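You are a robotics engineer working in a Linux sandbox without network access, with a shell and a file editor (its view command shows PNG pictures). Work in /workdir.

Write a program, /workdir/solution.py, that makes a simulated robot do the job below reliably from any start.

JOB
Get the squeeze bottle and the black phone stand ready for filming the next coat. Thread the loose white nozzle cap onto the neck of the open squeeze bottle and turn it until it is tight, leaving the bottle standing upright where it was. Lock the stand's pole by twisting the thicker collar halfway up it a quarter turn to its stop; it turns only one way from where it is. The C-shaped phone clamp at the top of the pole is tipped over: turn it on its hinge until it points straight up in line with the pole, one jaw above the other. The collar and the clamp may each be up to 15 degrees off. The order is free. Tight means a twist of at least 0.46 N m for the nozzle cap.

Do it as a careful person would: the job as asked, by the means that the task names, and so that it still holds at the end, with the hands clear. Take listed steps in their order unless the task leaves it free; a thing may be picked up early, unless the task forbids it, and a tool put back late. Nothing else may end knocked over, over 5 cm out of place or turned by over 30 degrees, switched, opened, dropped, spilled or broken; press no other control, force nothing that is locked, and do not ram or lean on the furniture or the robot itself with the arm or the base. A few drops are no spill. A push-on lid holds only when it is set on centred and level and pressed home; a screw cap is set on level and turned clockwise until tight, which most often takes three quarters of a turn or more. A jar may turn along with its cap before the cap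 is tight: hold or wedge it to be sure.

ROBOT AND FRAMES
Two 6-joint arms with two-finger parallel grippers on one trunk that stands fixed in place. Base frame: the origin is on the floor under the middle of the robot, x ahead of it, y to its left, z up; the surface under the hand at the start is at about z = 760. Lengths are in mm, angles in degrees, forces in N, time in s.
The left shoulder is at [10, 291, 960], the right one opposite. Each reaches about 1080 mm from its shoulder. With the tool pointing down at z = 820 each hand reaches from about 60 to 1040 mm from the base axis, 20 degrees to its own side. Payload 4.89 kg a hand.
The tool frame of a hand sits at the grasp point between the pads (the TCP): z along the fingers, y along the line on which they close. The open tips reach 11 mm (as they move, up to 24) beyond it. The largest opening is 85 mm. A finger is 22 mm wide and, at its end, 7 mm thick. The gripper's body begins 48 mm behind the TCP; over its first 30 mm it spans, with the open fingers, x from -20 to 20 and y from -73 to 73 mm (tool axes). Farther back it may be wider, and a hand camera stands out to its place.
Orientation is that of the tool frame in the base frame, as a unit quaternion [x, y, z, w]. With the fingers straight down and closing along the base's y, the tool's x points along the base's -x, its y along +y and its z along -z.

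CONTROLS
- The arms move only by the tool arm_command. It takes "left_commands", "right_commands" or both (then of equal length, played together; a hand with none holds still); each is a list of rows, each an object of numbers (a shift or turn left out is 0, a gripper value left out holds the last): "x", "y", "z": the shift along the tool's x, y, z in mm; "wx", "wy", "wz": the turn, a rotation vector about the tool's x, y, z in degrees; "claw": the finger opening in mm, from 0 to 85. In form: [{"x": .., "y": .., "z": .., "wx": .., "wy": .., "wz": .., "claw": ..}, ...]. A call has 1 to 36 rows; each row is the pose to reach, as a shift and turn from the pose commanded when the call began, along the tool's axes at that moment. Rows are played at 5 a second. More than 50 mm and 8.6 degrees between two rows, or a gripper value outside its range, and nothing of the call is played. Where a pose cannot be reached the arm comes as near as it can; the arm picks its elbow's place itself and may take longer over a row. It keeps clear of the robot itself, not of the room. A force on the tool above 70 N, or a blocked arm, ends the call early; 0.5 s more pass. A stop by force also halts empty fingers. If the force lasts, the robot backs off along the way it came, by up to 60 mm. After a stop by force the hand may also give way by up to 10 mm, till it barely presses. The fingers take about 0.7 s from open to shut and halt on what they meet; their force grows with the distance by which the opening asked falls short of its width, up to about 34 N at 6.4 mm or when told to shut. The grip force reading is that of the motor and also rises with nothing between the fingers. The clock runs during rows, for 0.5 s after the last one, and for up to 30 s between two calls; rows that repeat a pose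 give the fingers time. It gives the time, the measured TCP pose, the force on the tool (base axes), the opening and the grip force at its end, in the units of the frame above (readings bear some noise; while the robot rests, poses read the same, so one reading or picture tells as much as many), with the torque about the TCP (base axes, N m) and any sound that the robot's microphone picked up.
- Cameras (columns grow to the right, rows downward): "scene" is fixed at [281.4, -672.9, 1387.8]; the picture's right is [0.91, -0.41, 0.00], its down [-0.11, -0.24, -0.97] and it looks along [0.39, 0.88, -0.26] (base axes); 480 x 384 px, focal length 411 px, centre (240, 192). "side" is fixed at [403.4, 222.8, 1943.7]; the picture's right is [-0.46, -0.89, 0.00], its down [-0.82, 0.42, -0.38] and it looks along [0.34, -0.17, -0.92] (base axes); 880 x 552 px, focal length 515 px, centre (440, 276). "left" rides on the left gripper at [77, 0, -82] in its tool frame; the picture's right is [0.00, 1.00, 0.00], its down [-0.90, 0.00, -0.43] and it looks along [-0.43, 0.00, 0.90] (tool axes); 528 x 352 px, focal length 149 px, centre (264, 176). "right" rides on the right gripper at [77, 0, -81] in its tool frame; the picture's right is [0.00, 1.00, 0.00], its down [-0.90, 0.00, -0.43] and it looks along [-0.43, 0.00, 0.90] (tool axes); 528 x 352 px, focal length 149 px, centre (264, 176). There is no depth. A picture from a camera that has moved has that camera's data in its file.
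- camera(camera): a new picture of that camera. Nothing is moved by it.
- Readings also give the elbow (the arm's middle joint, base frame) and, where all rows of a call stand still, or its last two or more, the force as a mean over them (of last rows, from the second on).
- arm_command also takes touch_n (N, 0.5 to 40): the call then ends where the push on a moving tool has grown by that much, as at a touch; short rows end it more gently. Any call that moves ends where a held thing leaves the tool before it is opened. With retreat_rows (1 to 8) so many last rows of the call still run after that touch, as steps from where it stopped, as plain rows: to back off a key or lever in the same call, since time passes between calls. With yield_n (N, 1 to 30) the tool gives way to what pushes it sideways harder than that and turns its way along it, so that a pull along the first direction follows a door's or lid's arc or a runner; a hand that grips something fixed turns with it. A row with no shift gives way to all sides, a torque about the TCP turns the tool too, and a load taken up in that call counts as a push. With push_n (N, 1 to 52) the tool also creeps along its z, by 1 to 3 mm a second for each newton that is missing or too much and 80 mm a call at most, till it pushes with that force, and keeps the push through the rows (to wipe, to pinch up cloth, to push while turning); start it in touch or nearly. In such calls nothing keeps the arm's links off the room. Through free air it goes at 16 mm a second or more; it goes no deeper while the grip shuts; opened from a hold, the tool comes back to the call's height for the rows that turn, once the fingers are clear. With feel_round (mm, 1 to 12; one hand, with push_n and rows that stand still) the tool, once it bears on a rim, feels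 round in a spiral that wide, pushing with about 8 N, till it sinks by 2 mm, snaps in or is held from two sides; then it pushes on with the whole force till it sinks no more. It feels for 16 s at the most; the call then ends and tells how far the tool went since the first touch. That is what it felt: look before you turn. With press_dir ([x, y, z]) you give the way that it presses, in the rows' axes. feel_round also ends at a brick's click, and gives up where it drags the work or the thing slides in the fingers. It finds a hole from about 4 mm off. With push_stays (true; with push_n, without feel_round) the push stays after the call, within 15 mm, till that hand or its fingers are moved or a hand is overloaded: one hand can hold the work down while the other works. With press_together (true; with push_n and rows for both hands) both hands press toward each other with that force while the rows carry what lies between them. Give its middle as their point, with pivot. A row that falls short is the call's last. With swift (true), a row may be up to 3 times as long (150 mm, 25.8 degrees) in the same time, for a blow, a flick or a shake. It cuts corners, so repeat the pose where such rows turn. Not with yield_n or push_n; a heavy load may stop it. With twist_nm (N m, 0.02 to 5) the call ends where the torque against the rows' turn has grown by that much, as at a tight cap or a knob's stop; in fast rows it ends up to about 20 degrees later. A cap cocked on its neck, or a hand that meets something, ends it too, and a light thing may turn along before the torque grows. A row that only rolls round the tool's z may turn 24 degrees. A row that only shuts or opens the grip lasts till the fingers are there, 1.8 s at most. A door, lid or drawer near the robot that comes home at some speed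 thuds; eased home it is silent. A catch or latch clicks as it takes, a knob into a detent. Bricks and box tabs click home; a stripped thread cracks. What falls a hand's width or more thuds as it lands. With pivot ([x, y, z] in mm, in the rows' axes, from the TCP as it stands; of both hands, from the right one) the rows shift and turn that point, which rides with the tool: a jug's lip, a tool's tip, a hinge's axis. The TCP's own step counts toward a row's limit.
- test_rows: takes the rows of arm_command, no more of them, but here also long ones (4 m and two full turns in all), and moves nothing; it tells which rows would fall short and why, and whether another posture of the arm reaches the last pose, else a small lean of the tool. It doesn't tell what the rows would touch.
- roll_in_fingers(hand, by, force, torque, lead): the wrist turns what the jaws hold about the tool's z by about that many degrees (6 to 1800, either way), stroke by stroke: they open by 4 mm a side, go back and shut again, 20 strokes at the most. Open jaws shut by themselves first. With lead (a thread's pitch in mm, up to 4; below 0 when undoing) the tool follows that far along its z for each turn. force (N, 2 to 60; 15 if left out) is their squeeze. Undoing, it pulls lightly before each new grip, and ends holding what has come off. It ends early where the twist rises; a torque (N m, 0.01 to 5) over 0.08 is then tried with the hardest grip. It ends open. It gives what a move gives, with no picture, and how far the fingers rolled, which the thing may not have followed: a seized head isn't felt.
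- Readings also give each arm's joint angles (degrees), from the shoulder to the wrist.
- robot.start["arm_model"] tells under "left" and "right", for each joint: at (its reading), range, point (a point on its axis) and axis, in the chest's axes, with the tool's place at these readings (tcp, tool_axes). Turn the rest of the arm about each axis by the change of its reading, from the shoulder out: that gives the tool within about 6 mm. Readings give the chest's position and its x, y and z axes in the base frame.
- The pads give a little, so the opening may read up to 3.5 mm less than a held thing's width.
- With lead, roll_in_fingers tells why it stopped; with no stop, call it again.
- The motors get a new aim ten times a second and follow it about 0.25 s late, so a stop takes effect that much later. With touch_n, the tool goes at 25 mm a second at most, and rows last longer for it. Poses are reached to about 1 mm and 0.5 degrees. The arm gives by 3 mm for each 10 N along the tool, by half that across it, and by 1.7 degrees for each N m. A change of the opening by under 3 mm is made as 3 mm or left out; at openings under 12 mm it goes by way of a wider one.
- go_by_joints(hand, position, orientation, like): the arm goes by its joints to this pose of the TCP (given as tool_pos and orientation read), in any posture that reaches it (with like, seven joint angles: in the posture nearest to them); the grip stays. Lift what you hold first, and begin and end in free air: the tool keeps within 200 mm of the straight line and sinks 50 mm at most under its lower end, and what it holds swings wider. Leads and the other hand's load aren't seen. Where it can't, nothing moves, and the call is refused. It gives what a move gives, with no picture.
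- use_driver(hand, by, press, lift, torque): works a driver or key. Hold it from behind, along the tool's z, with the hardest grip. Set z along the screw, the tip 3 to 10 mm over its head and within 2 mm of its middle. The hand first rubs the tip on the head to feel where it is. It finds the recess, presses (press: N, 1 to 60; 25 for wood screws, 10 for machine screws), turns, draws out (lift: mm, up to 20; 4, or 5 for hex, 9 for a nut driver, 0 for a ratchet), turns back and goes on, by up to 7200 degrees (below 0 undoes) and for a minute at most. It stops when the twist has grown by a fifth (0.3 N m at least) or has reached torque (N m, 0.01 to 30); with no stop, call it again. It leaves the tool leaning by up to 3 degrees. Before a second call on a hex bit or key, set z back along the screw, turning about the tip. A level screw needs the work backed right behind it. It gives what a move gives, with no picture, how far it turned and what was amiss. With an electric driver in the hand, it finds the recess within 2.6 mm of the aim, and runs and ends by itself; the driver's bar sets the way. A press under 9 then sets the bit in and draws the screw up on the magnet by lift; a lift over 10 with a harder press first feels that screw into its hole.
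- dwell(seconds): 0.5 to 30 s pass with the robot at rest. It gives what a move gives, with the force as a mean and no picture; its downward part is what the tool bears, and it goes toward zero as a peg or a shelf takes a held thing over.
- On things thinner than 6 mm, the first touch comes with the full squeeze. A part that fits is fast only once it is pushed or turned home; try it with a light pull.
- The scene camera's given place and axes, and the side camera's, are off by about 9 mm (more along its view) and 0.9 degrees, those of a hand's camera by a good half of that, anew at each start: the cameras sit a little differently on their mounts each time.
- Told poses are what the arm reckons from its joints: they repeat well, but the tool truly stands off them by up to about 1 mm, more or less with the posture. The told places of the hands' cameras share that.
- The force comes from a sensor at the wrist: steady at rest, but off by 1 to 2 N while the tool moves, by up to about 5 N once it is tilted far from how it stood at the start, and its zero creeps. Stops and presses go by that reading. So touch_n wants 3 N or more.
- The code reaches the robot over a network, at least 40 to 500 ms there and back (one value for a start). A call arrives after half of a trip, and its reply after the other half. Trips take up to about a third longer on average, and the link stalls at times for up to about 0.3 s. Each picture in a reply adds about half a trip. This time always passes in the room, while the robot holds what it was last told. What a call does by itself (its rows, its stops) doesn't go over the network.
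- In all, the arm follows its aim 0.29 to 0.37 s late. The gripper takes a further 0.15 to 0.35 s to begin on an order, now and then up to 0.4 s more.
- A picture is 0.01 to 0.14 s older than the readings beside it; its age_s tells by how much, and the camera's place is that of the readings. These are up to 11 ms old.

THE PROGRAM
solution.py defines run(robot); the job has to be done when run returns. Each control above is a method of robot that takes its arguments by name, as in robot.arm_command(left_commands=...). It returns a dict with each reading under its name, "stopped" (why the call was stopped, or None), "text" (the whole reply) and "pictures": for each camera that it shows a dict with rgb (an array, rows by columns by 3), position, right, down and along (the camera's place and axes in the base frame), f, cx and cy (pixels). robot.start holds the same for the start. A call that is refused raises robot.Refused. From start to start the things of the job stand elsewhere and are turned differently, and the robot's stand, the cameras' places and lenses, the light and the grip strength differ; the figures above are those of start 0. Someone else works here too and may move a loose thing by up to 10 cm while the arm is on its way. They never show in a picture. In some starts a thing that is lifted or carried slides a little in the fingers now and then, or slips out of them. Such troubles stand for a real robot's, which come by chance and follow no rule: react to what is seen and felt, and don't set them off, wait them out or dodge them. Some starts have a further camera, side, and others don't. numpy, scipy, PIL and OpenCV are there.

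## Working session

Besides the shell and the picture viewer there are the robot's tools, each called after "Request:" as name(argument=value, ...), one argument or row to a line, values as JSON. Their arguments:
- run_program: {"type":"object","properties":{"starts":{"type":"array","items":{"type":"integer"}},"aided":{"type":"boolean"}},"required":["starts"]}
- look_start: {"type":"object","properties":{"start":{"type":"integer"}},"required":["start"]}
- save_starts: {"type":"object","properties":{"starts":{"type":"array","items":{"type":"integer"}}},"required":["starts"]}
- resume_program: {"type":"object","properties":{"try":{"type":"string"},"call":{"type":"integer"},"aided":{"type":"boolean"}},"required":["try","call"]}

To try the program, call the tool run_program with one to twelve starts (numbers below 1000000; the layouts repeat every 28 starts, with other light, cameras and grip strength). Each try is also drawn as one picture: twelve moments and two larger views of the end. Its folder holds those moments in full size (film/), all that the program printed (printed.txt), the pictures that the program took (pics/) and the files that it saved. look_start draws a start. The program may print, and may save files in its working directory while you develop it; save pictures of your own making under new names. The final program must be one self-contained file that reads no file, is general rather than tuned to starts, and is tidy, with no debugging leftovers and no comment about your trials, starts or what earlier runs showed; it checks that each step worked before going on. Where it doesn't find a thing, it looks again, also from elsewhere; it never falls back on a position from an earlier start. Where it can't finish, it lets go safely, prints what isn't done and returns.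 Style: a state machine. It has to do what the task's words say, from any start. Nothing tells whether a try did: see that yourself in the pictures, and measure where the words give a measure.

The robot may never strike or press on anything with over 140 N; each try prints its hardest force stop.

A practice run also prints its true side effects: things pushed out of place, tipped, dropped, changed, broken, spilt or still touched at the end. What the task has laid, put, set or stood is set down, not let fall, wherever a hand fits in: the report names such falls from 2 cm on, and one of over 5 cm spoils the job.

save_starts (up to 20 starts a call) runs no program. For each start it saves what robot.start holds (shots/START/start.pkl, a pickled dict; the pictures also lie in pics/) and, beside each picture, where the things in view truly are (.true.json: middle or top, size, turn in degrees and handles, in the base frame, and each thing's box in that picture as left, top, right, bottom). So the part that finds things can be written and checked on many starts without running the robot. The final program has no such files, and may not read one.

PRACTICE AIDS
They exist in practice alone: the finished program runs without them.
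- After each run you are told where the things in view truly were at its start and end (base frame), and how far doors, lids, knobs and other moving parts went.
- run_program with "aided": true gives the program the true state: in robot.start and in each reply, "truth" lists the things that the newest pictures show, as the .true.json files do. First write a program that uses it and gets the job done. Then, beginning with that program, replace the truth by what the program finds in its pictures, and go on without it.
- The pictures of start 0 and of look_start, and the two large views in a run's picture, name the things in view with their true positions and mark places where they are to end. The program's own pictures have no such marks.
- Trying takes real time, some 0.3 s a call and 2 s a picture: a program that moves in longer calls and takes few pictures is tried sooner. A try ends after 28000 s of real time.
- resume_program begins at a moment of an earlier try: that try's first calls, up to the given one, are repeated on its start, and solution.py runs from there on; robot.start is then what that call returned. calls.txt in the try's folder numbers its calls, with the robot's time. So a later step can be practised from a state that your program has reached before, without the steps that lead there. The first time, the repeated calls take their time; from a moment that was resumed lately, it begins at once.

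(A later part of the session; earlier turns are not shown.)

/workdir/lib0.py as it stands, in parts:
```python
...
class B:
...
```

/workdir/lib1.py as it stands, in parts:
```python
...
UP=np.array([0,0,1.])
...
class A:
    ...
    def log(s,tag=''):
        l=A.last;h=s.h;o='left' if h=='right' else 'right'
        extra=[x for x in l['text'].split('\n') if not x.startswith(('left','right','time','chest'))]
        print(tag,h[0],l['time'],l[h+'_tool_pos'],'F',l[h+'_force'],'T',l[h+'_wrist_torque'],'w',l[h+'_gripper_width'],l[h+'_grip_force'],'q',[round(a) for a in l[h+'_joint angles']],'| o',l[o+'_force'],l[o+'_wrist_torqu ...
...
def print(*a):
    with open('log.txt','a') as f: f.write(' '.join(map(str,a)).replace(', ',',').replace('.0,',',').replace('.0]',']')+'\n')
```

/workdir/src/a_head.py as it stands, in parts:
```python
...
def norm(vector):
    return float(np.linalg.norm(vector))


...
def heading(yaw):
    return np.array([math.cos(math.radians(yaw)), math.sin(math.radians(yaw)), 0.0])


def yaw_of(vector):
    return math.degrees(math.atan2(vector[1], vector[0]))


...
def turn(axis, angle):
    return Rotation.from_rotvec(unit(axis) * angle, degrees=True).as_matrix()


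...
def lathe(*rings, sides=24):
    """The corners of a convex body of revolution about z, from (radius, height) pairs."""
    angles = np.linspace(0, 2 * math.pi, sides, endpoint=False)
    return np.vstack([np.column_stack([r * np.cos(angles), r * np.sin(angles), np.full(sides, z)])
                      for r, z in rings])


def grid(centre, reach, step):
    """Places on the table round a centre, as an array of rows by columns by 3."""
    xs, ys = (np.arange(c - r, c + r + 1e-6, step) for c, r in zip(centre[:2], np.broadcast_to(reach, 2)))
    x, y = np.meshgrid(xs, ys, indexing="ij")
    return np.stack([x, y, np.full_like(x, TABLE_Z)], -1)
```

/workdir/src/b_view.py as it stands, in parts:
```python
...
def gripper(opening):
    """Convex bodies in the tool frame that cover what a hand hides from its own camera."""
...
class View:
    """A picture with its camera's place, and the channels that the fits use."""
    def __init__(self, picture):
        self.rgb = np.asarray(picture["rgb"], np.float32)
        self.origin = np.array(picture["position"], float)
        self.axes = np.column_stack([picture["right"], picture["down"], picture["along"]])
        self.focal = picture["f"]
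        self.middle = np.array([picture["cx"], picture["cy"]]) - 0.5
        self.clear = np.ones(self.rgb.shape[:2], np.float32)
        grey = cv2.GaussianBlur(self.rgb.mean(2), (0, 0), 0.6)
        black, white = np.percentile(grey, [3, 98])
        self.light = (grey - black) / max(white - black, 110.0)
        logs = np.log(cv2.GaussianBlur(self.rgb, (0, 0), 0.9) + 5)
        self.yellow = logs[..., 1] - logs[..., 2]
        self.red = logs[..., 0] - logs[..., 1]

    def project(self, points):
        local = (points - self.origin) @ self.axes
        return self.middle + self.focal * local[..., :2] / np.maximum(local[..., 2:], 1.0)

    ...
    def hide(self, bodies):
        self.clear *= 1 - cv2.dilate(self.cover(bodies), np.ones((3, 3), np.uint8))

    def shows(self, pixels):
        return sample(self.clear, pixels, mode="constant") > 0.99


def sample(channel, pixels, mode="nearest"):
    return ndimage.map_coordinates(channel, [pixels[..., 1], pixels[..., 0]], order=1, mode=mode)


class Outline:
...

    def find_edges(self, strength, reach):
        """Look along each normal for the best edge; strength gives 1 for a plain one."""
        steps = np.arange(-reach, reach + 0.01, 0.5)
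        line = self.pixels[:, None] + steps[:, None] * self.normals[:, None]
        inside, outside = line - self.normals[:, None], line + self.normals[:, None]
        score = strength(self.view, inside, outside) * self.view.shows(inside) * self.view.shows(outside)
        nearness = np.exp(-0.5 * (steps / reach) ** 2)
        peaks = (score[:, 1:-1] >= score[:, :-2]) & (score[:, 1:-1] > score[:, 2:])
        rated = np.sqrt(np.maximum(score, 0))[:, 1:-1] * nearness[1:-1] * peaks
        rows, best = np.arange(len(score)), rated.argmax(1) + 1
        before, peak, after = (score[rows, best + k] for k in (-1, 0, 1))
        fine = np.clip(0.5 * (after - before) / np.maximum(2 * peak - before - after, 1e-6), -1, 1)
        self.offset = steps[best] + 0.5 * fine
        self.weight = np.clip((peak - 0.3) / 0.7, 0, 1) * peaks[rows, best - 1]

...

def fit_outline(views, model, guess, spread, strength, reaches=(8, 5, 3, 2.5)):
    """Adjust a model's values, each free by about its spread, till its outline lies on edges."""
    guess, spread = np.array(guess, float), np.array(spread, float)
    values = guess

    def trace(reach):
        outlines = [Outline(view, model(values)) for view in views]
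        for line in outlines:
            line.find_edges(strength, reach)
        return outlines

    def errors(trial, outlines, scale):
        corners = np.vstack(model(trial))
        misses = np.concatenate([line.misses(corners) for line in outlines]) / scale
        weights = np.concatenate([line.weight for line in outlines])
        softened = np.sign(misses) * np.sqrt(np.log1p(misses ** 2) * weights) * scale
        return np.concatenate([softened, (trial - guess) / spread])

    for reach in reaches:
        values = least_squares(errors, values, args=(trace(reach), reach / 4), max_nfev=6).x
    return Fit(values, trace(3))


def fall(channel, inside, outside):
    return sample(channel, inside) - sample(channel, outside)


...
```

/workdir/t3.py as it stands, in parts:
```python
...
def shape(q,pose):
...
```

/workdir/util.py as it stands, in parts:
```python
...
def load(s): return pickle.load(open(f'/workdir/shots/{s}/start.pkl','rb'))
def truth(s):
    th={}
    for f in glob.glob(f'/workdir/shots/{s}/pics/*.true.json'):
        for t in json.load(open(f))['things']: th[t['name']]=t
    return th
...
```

View /workdir/v/a.png

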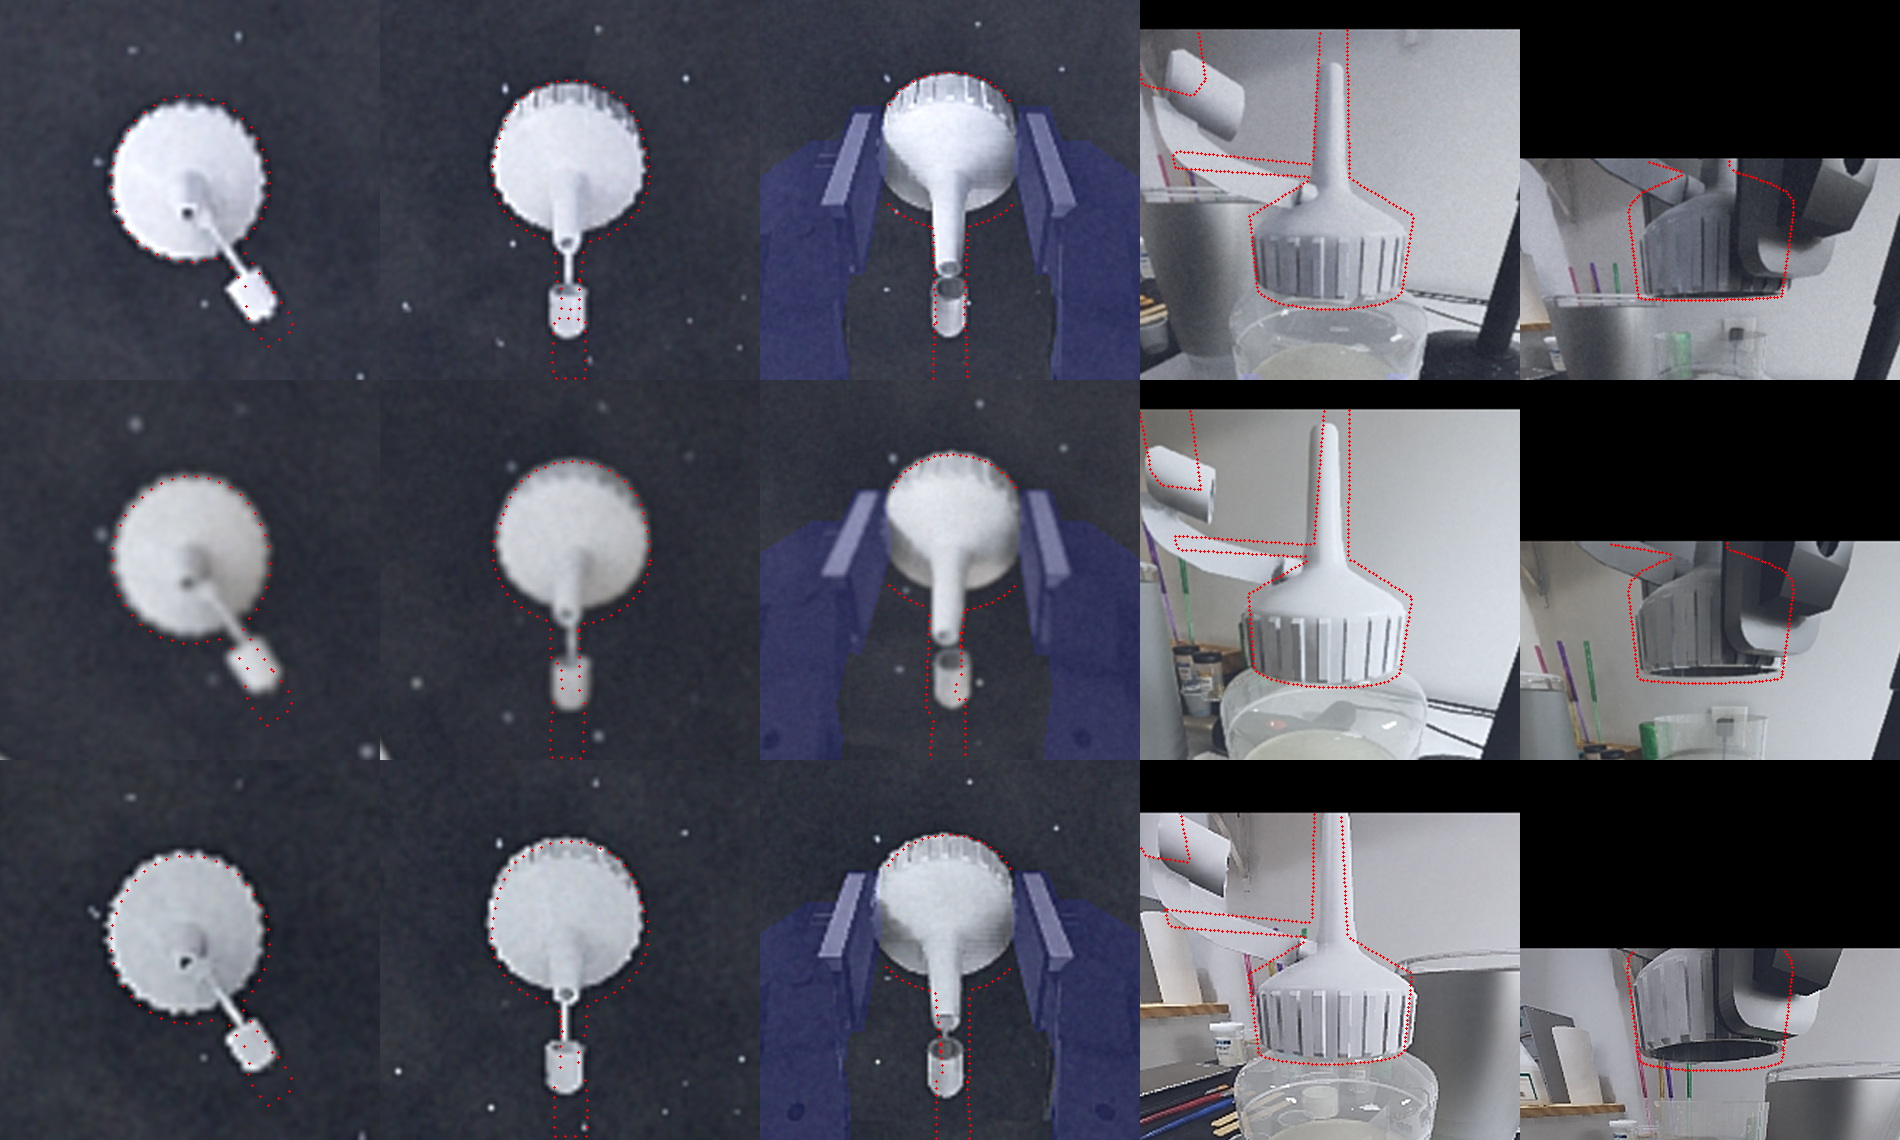

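```bash
cd /workdir && python - <<'E'
s=open('src/b_view.py').read()
s=s.replace("""        self.yellow = logs[..., 1] - logs[..., 2]
        self.red = logs[..., 0] - logs[..., 1]
""","""        tints = logs[..., :2] - logs[..., 1:]
        self.red, self.yellow = (tints - np.median(tints[grey > 0.3 * black + 0.7 * white], 0)).transpose(2, 0, 1)
""")
s=s.replace("""    def find_edges(self, strength, reach):""","""    def find_edges(self, strength, reach, gap):""")
s=s.replace("line - self.normals[:, None], line + self.normals[:, None]","line - gap * self.normals[:, None], line + gap * self.normals[:, None]")
s=s.replace("reaches=(8, 5, 3, 2.5)):","reaches=(8, 5, 3, 2.5), gap=1.0):").replace("line.find_edges(strength, reach)","line.find_edges(strength, reach, gap)")
open('src/b_view.py','w').write(s)
E
cat > src/c_things.py <<'E'
# ---------------------------------------------------------------------------------------------
# Finding the things
# ---------------------------------------------------------------------------------------------

def search(views, pairs, strength, centre, reach, count=3):
    """The likeliest places on the table for a thing, best first, each with its rating.

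    The thing is described by pairs of spots just inside and outside of its silhouette, given as
    (sideways, away, up) from its foot as a camera faces it.
    """
    places = grid(centre, reach, 5.0)
    spots = np.array(pairs, float)
    rating = np.zeros(places.shape[:2])
    for view in views:
        away = (places - view.origin) * (1, 1, 0)
        away /= np.linalg.norm(away, axis=-1, keepdims=True) + 1e-6
        facing = np.stack([np.cross(UP, away), away, np.broadcast_to(UP, away.shape)], -2)
        inside, outside = (view.project(places[:, :, None] + spots[:, k] @ facing) for k in (0, 1))
        seen = view.shows(inside) & view.shows(outside)
        score = np.where(seen, np.clip(strength(view, inside, outside), 0, 1), 0.4).mean(-1)
        rating += np.log(score + 0.05) / len(views)
    rating = ndimage.gaussian_filter(np.exp(rating), 1.0)
    peaks = rating == ndimage.maximum_filter(rating, 9)
    return [(places[peaks][k], rating[peaks][k]) for k in np.argsort(-rating[peaks])[:count]]


STAND_PAIRS = ([((0, 0, z), (side * 30, 0, z)) for side in (-1, 1) for z in range(80, 400, 45)]
               + [((side * 55, 0, 10), (side * 100, 0, 0)) for side in (-1, 1)])
BOTTLE_PAIRS = ([((side * 14, 0, z), (side * 42, 0, z)) for side in (-1, 1) for z in range(10, 115, 25)]
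                + [((0, -25, 12), (0, -50, 0)), ((0, 5, 110), (0, 38, 126))] * 2)
CAP_PAIRS = [(11 * heading(a) + 14 * UP, 35 * heading(a) + (8 + 14 * heading(a)[1]) * UP) for a in range(0, 360, 36)]


def cream_edge(view, inside, outside):
    yellow = sample(view.yellow, inside)
    creamy = (np.clip((sample(view.light, inside) - 0.1) / 0.15, 0, 1)
              * np.clip((0.07 - abs(sample(view.red, inside) - 0.01)) / 0.025, 0, 1)
              * np.clip(np.minimum((yellow + 0.005) / 0.02, (0.19 - yellow) / 0.05), 0, 1))
    step = (yellow - sample(view.yellow, outside)) / 0.02
    return creamy * np.sign(step) * np.minimum(abs(step), np.sqrt(abs(step)))


def white_edge(view, inside, outside):
    white = (np.clip((sample(view.light, inside) - 0.15) / 0.2, 0, 1)
             * np.clip((0.14 - np.hypot(sample(view.red, inside), sample(view.yellow, inside))) / 0.05, 0, 1))
    return white * fall(view.light, inside, outside) / 0.2


def stand_bodies(values):
    x, y, lean_x, lean_y, yaw, tip = values
    tilt = Rotation.from_rotvec([-lean_y, lean_x, 0], degrees=True).as_matrix() @ turn(UP, yaw)
    pole = [lathe((80, -210), (80, -201), (20, -190), sides=32),
            lathe((13.9, -195), (13.9, -37), sides=16),
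            lathe((16.8, -37), (16.8, 37), sides=16),
            lathe((13, 37), (13, 191.5), sides=16),
            lathe((7.5, 191), (7.5, 210), sides=8),
            UP * 215 + lathe((9, -14), (12, -4), (12, 7), sides=12)[:, [0, 2, 1]]]
    clamp = [box((-16.2, 16.2), (8, 14), (-6, 75.5)),
             box((-16.2, 16.2), (8, 34), (-6, 1)),
             box((-16.2, 16.2), (7, 33), (65, 75.5))]
    clamp = [UP * 215 + body @ turn((0, 1, 0), tip).T for body in clamp]
    return [(x, y, 971) + body @ tilt.T for body in pole + clamp]


def bottle_bodies(values):
    x, y, filled = values
    return [(x, y, TABLE_Z) + lathe((26, 3), (29, 7), (29, filled), sides=32)]


def cap_bodies(values):
    return [values[:3] + body @ turn(UP, values[3]).T for body in
            (lathe((21.2, 0), (21.2, 14), (5, 26)), lathe((4.5, 25), (2.3, 55), sides=8),
             np.vstack([box((22,), (-4, 4), (36, 42)), box((32,), (-4, 4), (42, 48))]))]
E
cat > t4.py <<'E'
from dev import *
import dev
def sv(st,c):
    v=View(st['pictures'][c])
    for H in('left','right'):
        P,R=np.array(st[H+'_tool_pos']),Rotation.from_quat(st[H+'_orientation']).as_matrix()
        if c==H: v.hide([P+b@R.T for b in gripper(85)])
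    return v
if __name__=='__main__':
  for s in range(40):
    st=load(s);T=truth(s);C=np.array(T['stand twist clutch']['pivot']);B=np.array(T['squeeze bottle']['centre']);K=C-[412,3,0]
    vs=[sv(st,c) for c in('scene','left','right')]
    t=time.time();o=[]
    for pairs,f,X in((STAND_PAIRS,dark_edge,C),(BOTTLE_PAIRS,cream_edge,B),(CAP_PAIRS,white_edge,K)):
        r=search(vs,pairs,f,(700,80),(380,400))
        o.append(' '.join('%3d:%.2f'%(norm((p-X)[:2]),q) for p,q in r))
    print(s,' | '.join(o),round(time.time()-t,1))
E
python t4.py
```

```text
0   8:0.95 294:0.56 448:0.55 |  10:0.90 519:0.58 127:0.53 |   5:0.83 355:0.69 508:0.68 1.0
1  17:0.94 314:0.59 325:0.58 |   1:0.98 447:0.55 462:0.49 |   0:0.80 419:0.69 393:0.66 0.8
2   8:0.97 303:0.56 434:0.55 |  16:0.91 442:0.57 466:0.47 |   5:0.90 583:0.82 464:0.72 0.8
3  27:0.95  28:0.58 393:0.55 |   7:0.49 457:0.47 389:0.46 |  10:0.82 209:0.69 343:0.63 0.9
4   2:0.98 330:0.55 397:0.55 | 474:0.63   4:0.58 516:0.50 |   5:0.77 420:0.68 395:0.66 0.9
5   7:0.92 358:0.57 289:0.56 |   3:0.82 555:0.48 524:0.46 | 445:0.73 551:0.70 332:0.63 0.9
6  14:0.97 450:0.56 312:0.55 |   2:0.89 442:0.47 402:0.47 |   0:0.80 573:0.72 423:0.67 0.8
7  12:0.95 434:0.56 355:0.56 |   4:0.60 337:0.50 480:0.45 | 204:0.70 469:0.66 570:0.65 0.8
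8   3:1.01 338:0.56 297:0.55 |   7:0.96 516:0.54 579:0.46 |   5:0.76 566:0.74 417:0.73 0.8
9   8:0.96  47:0.61 298:0.61 |   5:0.82 225:0.49 445:0.45 |   5:0.78 505:0.72 502:0.65 0.9
10  14:0.95  42:0.64 354:0.56 |  20:0.67 421:0.52 446:0.45 |  11:0.88 188:0.65 340:0.63 0.8
11   3:0.96 287:0.62 304:0.55 |  10:0.94 431:0.53 438:0.47 |   0:0.81 475:0.66 120:0.64 0.8
12   3:0.92 114:0.59  57:0.55 |  12:0.62 456:0.57 450:0.47 |   5:0.82 425:0.70 482:0.66 0.8
13   7:0.94  57:0.67 340:0.56 |   2:0.49 363:0.45 404:0.45 |   7:0.96 194:0.69 466:0.66 0.9
14   3:0.95 352:0.66 308:0.58 |  11:0.96 616:0.52  97:0.50 |   5:1.01 183:0.66 344:0.66 0.9
15  23:0.95 337:0.58 311:0.58 |   5:0.92 569:0.52 632:0.44 |  11:0.77 433:0.68 489:0.67 1.0
16  28:0.94  32:0.59 328:0.54 |  14:0.84 432:0.46 513:0.43 | 559:0.74 471:0.69  11:0.65 0.9
17  17:0.94 283:0.56 352:0.53 |   7:0.87 517:0.58 593:0.46 |   0:0.76 416:0.66 541:0.64 0.9
18   4:0.95 337:0.58 197:0.55 |   5:0.41 442:0.38 372:0.37 |   7:0.95 461:0.73 415:0.72 0.9
19   3:0.98  52:0.63 298:0.57 |  14:0.68 388:0.46 453:0.45 |   5:0.86 196:0.69 414:0.61 0.9
20   7:0.95 301:0.57 216:0.54 | 430:0.48   9:0.46 423:0.45 |   5:0.81 194:0.64 460:0.63 0.8
21  17:0.87  38:0.68 184:0.57 |  12:0.69 341:0.48 345:0.45 |  10:0.77 458:0.70 186:0.65 0.8
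22  12:1.01 315:0.58 361:0.57 |   5:0.87 391:0.45 448:0.44 |   7:0.86 191:0.67 330:0.60 0.8
23   7:1.01  57:0.60 316:0.60 |  10:0.73 350:0.51 391:0.47 |  10:0.79 183:0.69 553:0.69 0.8
24  12:0.88 282:0.59 213:0.56 |   2:0.63 235:0.44 414:0.38 |   5:0.90 194:0.72 605:0.61 0.9
25   3:0.95  57:0.62 348:0.57 |  10:0.73 535:0.46 155:0.45 |   5:0.97 505:0.68 198:0.67 0.8
26   9:0.91 428:0.52 105:0.51 | 492:0.58 332:0.50 491:0.47 | 559:0.86  11:0.73 642:0.70 0.8
27   3:0.92 322:0.52 302:0.52 |   7:0.88 247:0.50 514:0.49 | 566:0.88  11:0.84 645:0.72 0.8
28   8:1.01 380:0.57  95:0.57 |   6:0.91 336:0.49 271:0.46 |  14:0.97 195:0.72 566:0.71 0.8
29  12:0.97 298:0.61 308:0.59 |   6:0.97 424:0.50 330:0.48 |   0:0.87 196:0.77 583:0.70 0.8
30   7:0.86  62:0.70 430:0.54 |   1:0.90 337:0.47 262:0.47 |  14:0.86 211:0.72 479:0.64 0.8
31   3:0.97 253:0.58 427:0.56 |   5:0.76 447:0.49 392:0.49 |  11:0.96 201:0.71 474:0.66 0.8
32   8:0.98 425:0.63 344:0.57 |  15:0.98 474:0.62 352:0.51 |   7:0.81 454:0.70 425:0.69 1.0
33  30:1.01 383:0.62 479:0.59 |  24:0.91 581:0.51 561:0.50 | 213:0.63 556:0.63 467:0.63 1.0
34   2:1.00 299:0.61 158:0.58 |   6:0.86 300:0.48 426:0.45 |   5:0.84 185:0.64 486:0.63 0.9
35   7:0.93 430:0.55 323:0.54 |  18:0.55 370:0.49 375:0.46 |   0:0.89 487:0.73 545:0.70 0.9
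36   7:0.95 263:0.57 335:0.56 |  18:0.90 499:0.57 556:0.47 |  11:0.72 560:0.67 452:0.64 0.9
37  10:1.00 310:0.56 304:0.55 |  11:1.02 471:0.61 525:0.46 |   0:0.84 427:0.74 459:0.73 0.8
38   4:0.98  91:0.56 181:0.55 |   4:0.72 446:0.49 420:0.45 |   0:0.88 189:0.75 573:0.73 0.9
39  11:1.01 256:0.58 378:0.57 |   6:0.83 414:0.49 432:0.44 |  11:0.88 204:0.75 570:0.68 0.8
```

```bash
cd /workdir && cat > t5.py <<'E'
from dev import *
rows=[]
for s in range(28):
    T=truth(s);C=np.array(T['stand twist clutch']['pivot']);B=np.array(T['squeeze bottle']['centre']);off=C-[862,53,971];cup=np.array([713,279,0])+off
    o=[]
    for yaw in (20,30,40,50):
        d=(cup-B);u,w=d[:2]@heading(yaw)[:2],abs(d[:2]@heading(yaw+90)[:2])
        pts=[(11,50),(5,57),(-20,60),(-48,73),(-78,70),(-110,45),(-200,50)]
        o.append(min(np.hypot(u-a+k,w-b) for a,b in pts for k in range(0,100,5))-48)
    print(s,off[:2],B[:2],'cup %.0f@%.0f pole %.0f@%.0f'%(norm((cup-B)[:2]),yaw_of(cup-B),norm((C-B)[:2]),yaw_of(C-B)),np.round(o))
E
python t5.py; grep -v PIC runs/009_start14/log.txt | cut -c1-230 | sed -n 18,62p
```

```text
0 [0. 0.] [606. 199.] cup 134@37 pole 295@-30 [69. 78. 82. 73.]
1 [0. 0.] [581. 129.] cup 200@49 pole 291@-15 [123. 131. 140. 146.]
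2 [0. 0.] [595. 129.] cup 191@52 pole 278@-16 [111. 120. 128. 137.]
3 [50.  0.] [685. 137.] cup 162@61 pole 242@-20 [ 77.  84.  92. 101.]
4 [0. 0.] [654. 154.] cup 138@65 pole 231@-26 [51. 59. 67. 76.]
5 [0. 0.] [573. 254.] cup 142@10 pole 352@-35 [84. 75. 66. 58.]
6 [0. 0.] [693. 119.] cup 161@83 pole 181@-21 [62. 69. 75. 82.]
7 [   0. -100.] [658.  72.] cup 120@63 pole 236@-30 [36. 43. 52. 61.]
8 [0. 0.] [578. 192.] cup 161@33 pole 316@-26 [ 98. 107. 103.  94.]
9 [0. 0.] [620. 155.] cup 155@53 pole 263@-23 [ 76.  84.  93. 102.]
10 [0. 0.] [593.  96.] cup 219@57 pole 272@-9 [135. 143. 151. 160.]
11 [0. 0.] [606. 110.] cup 200@58 pole 262@-13 [116. 124. 132. 141.]
12 [0. 0.] [728. 130.] cup 150@96 pole 155@-30 [46. 50. 56. 62.]
13 [0. 0.] [649. 152.] cup 142@63 pole 235@-25 [56. 63. 72. 81.]
14 [0. 0.] [585. 304.] cup 130@-11 pole 374@-42 [54. 46. 40. 33.]
15 [0. 0.] [594. 247.] cup 123@15 pole 331@-36 [70. 62. 53. 44.]
16 [  0. -50.] [612. 193.] cup 107@20 pole 314@-37 [60. 51. 42. 34.]
17 [0. 0.] [586. 205.] cup 147@30 pole 315@-29 [88. 97. 88. 79.]
18 [ 50. -50.] [752.  64.] cup 165@86 pole 171@-21 [65. 70. 77. 83.]
19 [0. 0.] [610. 131.] cup 180@55 pole 264@-17 [ 99. 107. 115. 124.]
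20 [0. 0.] [663. 128.] cup 159@72 pole 213@-21 [67. 73. 81. 89.]
21 [ 50. -50.] [692.  76.] cup 169@65 pole 232@-18 [ 80.  87.  95. 104.]
22 [0. 0.] [658. 124.] cup 164@70 pole 216@-19 [73. 79. 87. 95.]
23 [  0. -50.] [715.  91.] cup 138@91 pole 171@-31 [36. 41. 47. 54.]
24 [ 0. 50.] [622. 203.] cup 155@54 pole 260@-23 [ 75.  84.  92. 101.]
25 [0. 0.] [613. 230.] cup 111@26 pole 305@-35 [59. 61. 52. 43.]
26 [0. 0.] [691. 172.] cup 109@78 pole 208@-35 [15. 21. 29. 37.]
27 [  0. -50.] [611. 275.] cup 112@-24 pole 370@-47 [27. 20. 14.  9.]
 l 45.6 [585.2,302.2,938.2] F [0.2,1.4,0.1] T [-0.07,0.01,-0.01] w 42.0 39.4 q [-1,11,0,109,120,91,148] | o [0.5,0,3.6] [-0.27,0.43,-0.02] ['the left tool went since the first touch: [-0.3,-2,0.1]','stopped in row 3 (left hand): i
 l 49.9 [585.4,301.9,936.6] F [0.6,0.9,4.4] T [-0.28,0.03,0.03] w 42.0 39.3 q [-2,11,0,109,120,90,-32] | o [-0.2,-0.8,3.3] [-0.17,0.41,0.02] 
 l 51.6 [585.3,301.9,936.7] F [0.3,0.5,-0.3] T [-0.06,0.07,0] w 56.0 0.0 q [-2,11,0,109,120,90,-32] | o [-0.2,0.5,3.1] [-0.29,0.45,0.01] 
 l 55.3 [585.2,302.6,935.5] F [-0.1,0.4,0] T [-0.06,-0.01,0.02] w 56.0 0.1 q [-1,12,0,109,120,91,148] | o [0,0.4,2.9] [-0.29,0.42,0.03] 
 l 57.4 [585.1,302.4,935.6] F [0,0.3,-0.2] T [-0.07,-0.01,0.03] w 42.0 44.7 q [-1,12,0,109,120,91,148] | o [-0.2,1,3.1] [-0.3,0.44,-0.01] 
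 l 61.6 [585.3,302.1,934.1] F [-0.1,0.6,-0.2] T [-0.07,0.04,-0.41] w 42.0 44.0 q [-2,11,0,109,121,90,-14] | o [-0.3,-0.3,3] [-0.15,0.46,0.43] ['stopped in row 18 (left hand): the torque grew by the amount asked; the commanded pose
 l 63.1 [585.5,302.1,934] F [0.5,-0.2,-0.8] T [-0.05,-0.02,0.43] w 42.0 44.4 q [-2,11,0,110,121,90,-16] | o [0.5,0.3,3] [-0.27,0.38,-0.4] 
 l 64.5 [585.5,302.2,934] F [0.5,-0.1,-0.3] T [-0.07,0.05,0.57] w 42.0 44.2 q [-2,11,0,110,121,90,-21] | o [-0.1,0.3,2.6] [-0.28,0.34,-0.57] 
 l 66.0 [585.5,302.2,933.9] F [0.4,-0.5,-0.6] T [-0.17,0.09,0.69] w 42.0 44.7 q [-2,11,0,109,121,90,-24] | o [-0.1,0.2,3] [-0.24,0.36,-0.68] 
 l 67.5 [585.4,301.9,933.9] F [-0.4,-0.5,-0.3] T [-0.03,0.05,0.77] w 42.0 44.7 q [-2,12,0,109,121,90,-28] | o [0.8,1,3.2] [-0.29,0.45,-0.78] 
 l 68.8 [585.4,301.9,933.9] F [0.3,0.4,-0.6] T [-0.05,0.05,-0.03] w 56.0 0.1 q [-2,11,0,110,122,90,-29] | o [-0.9,1.1,2.9] [-0.23,0.52,-0.02] 
 l 69.9 [585.8,301.8,1014.4] F [0,-0.1,-1] T [0.03,-0.01,0] w 56.0 0.0 q [-2,7,0,102,109,90,-29] | o [-0.3,0.9,3.1] [-0.25,0.49,0] 
 r 71.5 [584.7,302.4,850.3] F [-0.2,0.5,3.2] T [-0.25,0.46,-0.02] w 85.2 0.1 q [51,57,0,71,39,-112,0] | o [0.2,0.1,-0.9] [-0.01,0.01,0] 
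 r 73.0 [498.2,252.9,848.9] F [0.3,0.4,3.1] T [-0.23,0.44,0.02] w 85.2 0.0 q [55,49,0,89,48,-115,0] | o [0.3,-0.2,-1.1] [0.02,0.04,-0.01] 
 l 75.2 [449.8,380,1199.2] F [0.4,0.6,-1.1] T [-0.07,0.05,-0.01] w 84.8 0.1 q [-14,-16,0,95,79,90,-14] | o [-0.1,0.4,3.3] [-0.25,0.48,-0.01] 
 r 77.1 [497.2,252.5,1079.6] F [-0.1,0.5,2.7] T [-0.2,0.39,-0.03] w 85.2 0.0 q [55,31,0,81,22,-115,0] | o [0.6,0,-0.7] [0.02,0.08,-0.01] 
 r 81.1 [747.9,-109.2,1120.4] F [1.9,0.4,3.8] T [-0.48,0.35,0.23] w 85.2 0.0 q [-2,24,0,85,20,-33,0] | o [0.3,0.4,-0.6] [-0.06,0.04,0] 
go l 84.5 [706,208.4,1140.8] F [2.7,0.7,-3.9] T [-0.34,-0.42,-0.25] w 84.8 0.0 q [-12,12,0,98,21,-33,0] | o [2.2,0.6,4] [-0.49,0.36,0.24] 
 r 86.8 [804.2,-30.5,1146.3] F [1.9,0.6,3.9] T [-0.48,0.36,0.23] w 85.2 0.1 q [5,34,0,66,10,-40,0] | o [2.9,1,-3.4] [-0.3,-0.41,-0.31] 
 r 89.5 [804.9,-27.8,981.5] F [2.1,0.1,3.9] T [-0.48,0.35,0.29] w 85.2 0.0 q [6,42,0,78,30,-40,0] | o [2.9,1.1,-3.7] [-0.32,-0.4,-0.35] 
 r 91.8 [862.6,53.3,975.8] F [2.2,0.2,3.8] T [-0.48,0.35,0.28] w 85.2 0.0 q [12,53,0,58,21,-47,0] | o [2.8,1,-3.5] [-0.3,-0.37,-0.33] 
 r 93.7 [862,53.5,975.7] F [-1.1,-0.1,3.7] T [-0.74,0.2,0.16] w 34.5 44.9 q [12,53,0,58,21,-47,0] | o [2.6,1.1,-3.5] [-0.3,-0.38,-0.32] 
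 l 96.6 [830.7,133.7,1180.3] F [2.7,1.2,-4.2] T [-0.41,-0.46,-0.35] w 84.8 0.0 q [-3,29,0,73,23,-37,91] | o [-1.4,1.1,4] [-1.05,0.39,-0.02] 
 l 98.6 [884.4,66,1190.3] F [2.7,1.5,-4.2] T [-0.39,-0.43,-0.36] w 60.1 0.1 q [3,40,0,55,14,-43,89] | o [-0.9,0.4,3.7] [-1.02,0.34,0.04] 
 l 100.5 [884.3,66,1190.2] F [2.9,0.3,-4.2] T [-0.44,-0.53,0.13] w 38.4 43.6 q [3,40,0,55,14,-43,89] | o [0.3,0.2,3.9] [-1.01,0.43,0.03] 
 l 106.9 [859.2,66.6,1211.4] F [4.2,-0.2,-6.9] T [-0.36,-0.33,0.08] w 38.0 43.0 q [2,54,0,58,110,-40,86] | o [1.1,1.2,5] [-0.84,0.56,0.23] ['stopped in row 29 (left hand): the torque grew by the amount asked; the commanded pose is
 r 111.2 [862.5,53,975.9] F [-0.8,-1.6,2.8] T [-0.14,0.45,-0.05] w 34.5 45.0 q [23,50,0,64,24,-93,0] | o [3.7,1.8,-7.2] [-0.33,-0.24,-0.14] 
 r 112.7 [862.6,53,975.8] F [-0.8,0.7,2.5] T [-0.14,0.4,-0.08] w 60.8 0.0 q [23,50,0,64,24,-94,0] | o [4.4,1.6,-7.7] [-0.29,-0.28,-0.2] 
 r 114.4 [862,53.3,976.1] F [2.2,0.6,3.8] T [-0.45,0.36,0.26] w 60.8 0.1 q [12,53,0,58,21,-47,0] | o [2.5,0.5,-9.3] [-0.38,-0.18,-0.11] 
 r 116.5 [862.1,53.3,975.7] F [1.6,0.4,4.6] T [-0.79,0.44,0.32] w 34.8 44.2 q [12,53,0,58,21,-47,0] | o [3.5,0.2,-8.9] [-0.28,-0.27,-0.1] 
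 r 120.8 [862.1,52.8,975.7] F [0.1,-1,2.7] T [-0.15,0.48,0.1] w 34.8 44.5 q [23,50,0,65,25,-93,0] | o [1.2,1.7,-6.6] [-0.53,-0.15,0.16] 
 r 122.3 [862,53.4,976] F [-0.9,0.3,3.5] T [-0.19,0.53,-0.04] w 60.1 0.1 q [23,50,0,65,25,-93,0] | o [1.8,1.8,-6.2] [-0.4,-0.23,-0.28] 
 r 124.0 [862.1,53.3,976.3] F [1.7,0.6,3.6] T [-0.44,0.34,0.18] w 60.1 0.0 q [12,53,0,58,21,-47,0] | o [1.7,2.4,-6.4] [-0.49,-0.25,-0.24] 
 r 125.5 [861.9,53.4,976.3] F [0.1,-0.7,3.7] T [-0.96,0.44,0.12] w 34.5 44.8 q [12,53,0,58,21,-47,0] | o [2.4,1.8,-6.2] [-0.22,-0.27,-0.29] 
 r 128.7 [862.1,53.1,976.3] F [1.6,-1.7,3.5] T [-0.25,0.46,-0.04] w 34.5 44.8 q [18,49,0,66,25,-76,0] | o [2.4,0,-6.2] [-0.45,-0.26,-0.2] ['stopped in row 14 (right hand): the torque grew by the amount asked; the commanded pose is
 r 130.4 [861.9,53.2,976] F [0.2,0.7,3] T [-0.24,0.41,-0.02] w 60.1 0.0 q [18,49,0,66,25,-75,0] | o [1.7,0.4,-6] [-0.39,-0.21,-0.16] 
 l 131.7 [858.8,66.4,1211.4] F [2.1,1.4,-5.7] T [-0.43,-0.21,-0.19] w 60.1 0.0 q [2,55,0,57,111,-40,88] | o [0.1,0.8,2.9] [-0.24,0.4,-0.05] 
 l 133.4 [860.6,135.8,1153.8] F [2.5,1.1,-5.6] T [-0.46,-0.25,-0.23] w 84.8 0.0 q [-3,58,0,62,125,-40,95] | o [0,0.6,3.1] [-0.26,0.43,-0.02] 
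 r 135.1 [786.2,4,975.9] F [0.6,0.8,3] T [-0.26,0.42,-0.01] w 60.1 0.0 q [16,38,0,87,35,-73,0] | o [1.8,1.5,-5.5] [-0.41,-0.2,-0.15] 
 l 137.7 [706.5,209.1,1141.1] F [2.6,0.4,-3.3] T [-0.29,-0.35,-0.24] w 84.8 0.0 q [-12,12,0,98,20,-33,0] | o [-0.4,0.3,3.1] [-0.25,0.43,-0.02] 
 r 139.5 [776,-70.2,1146.1] F [2.1,0.8,3.9] T [-0.5,0.35,0.23] w 84.8 0.1 q [2,28,0,75,13,-37,0] | o [2.9,0.3,-3.4] [-0.27,-0.37,-0.27] 
```

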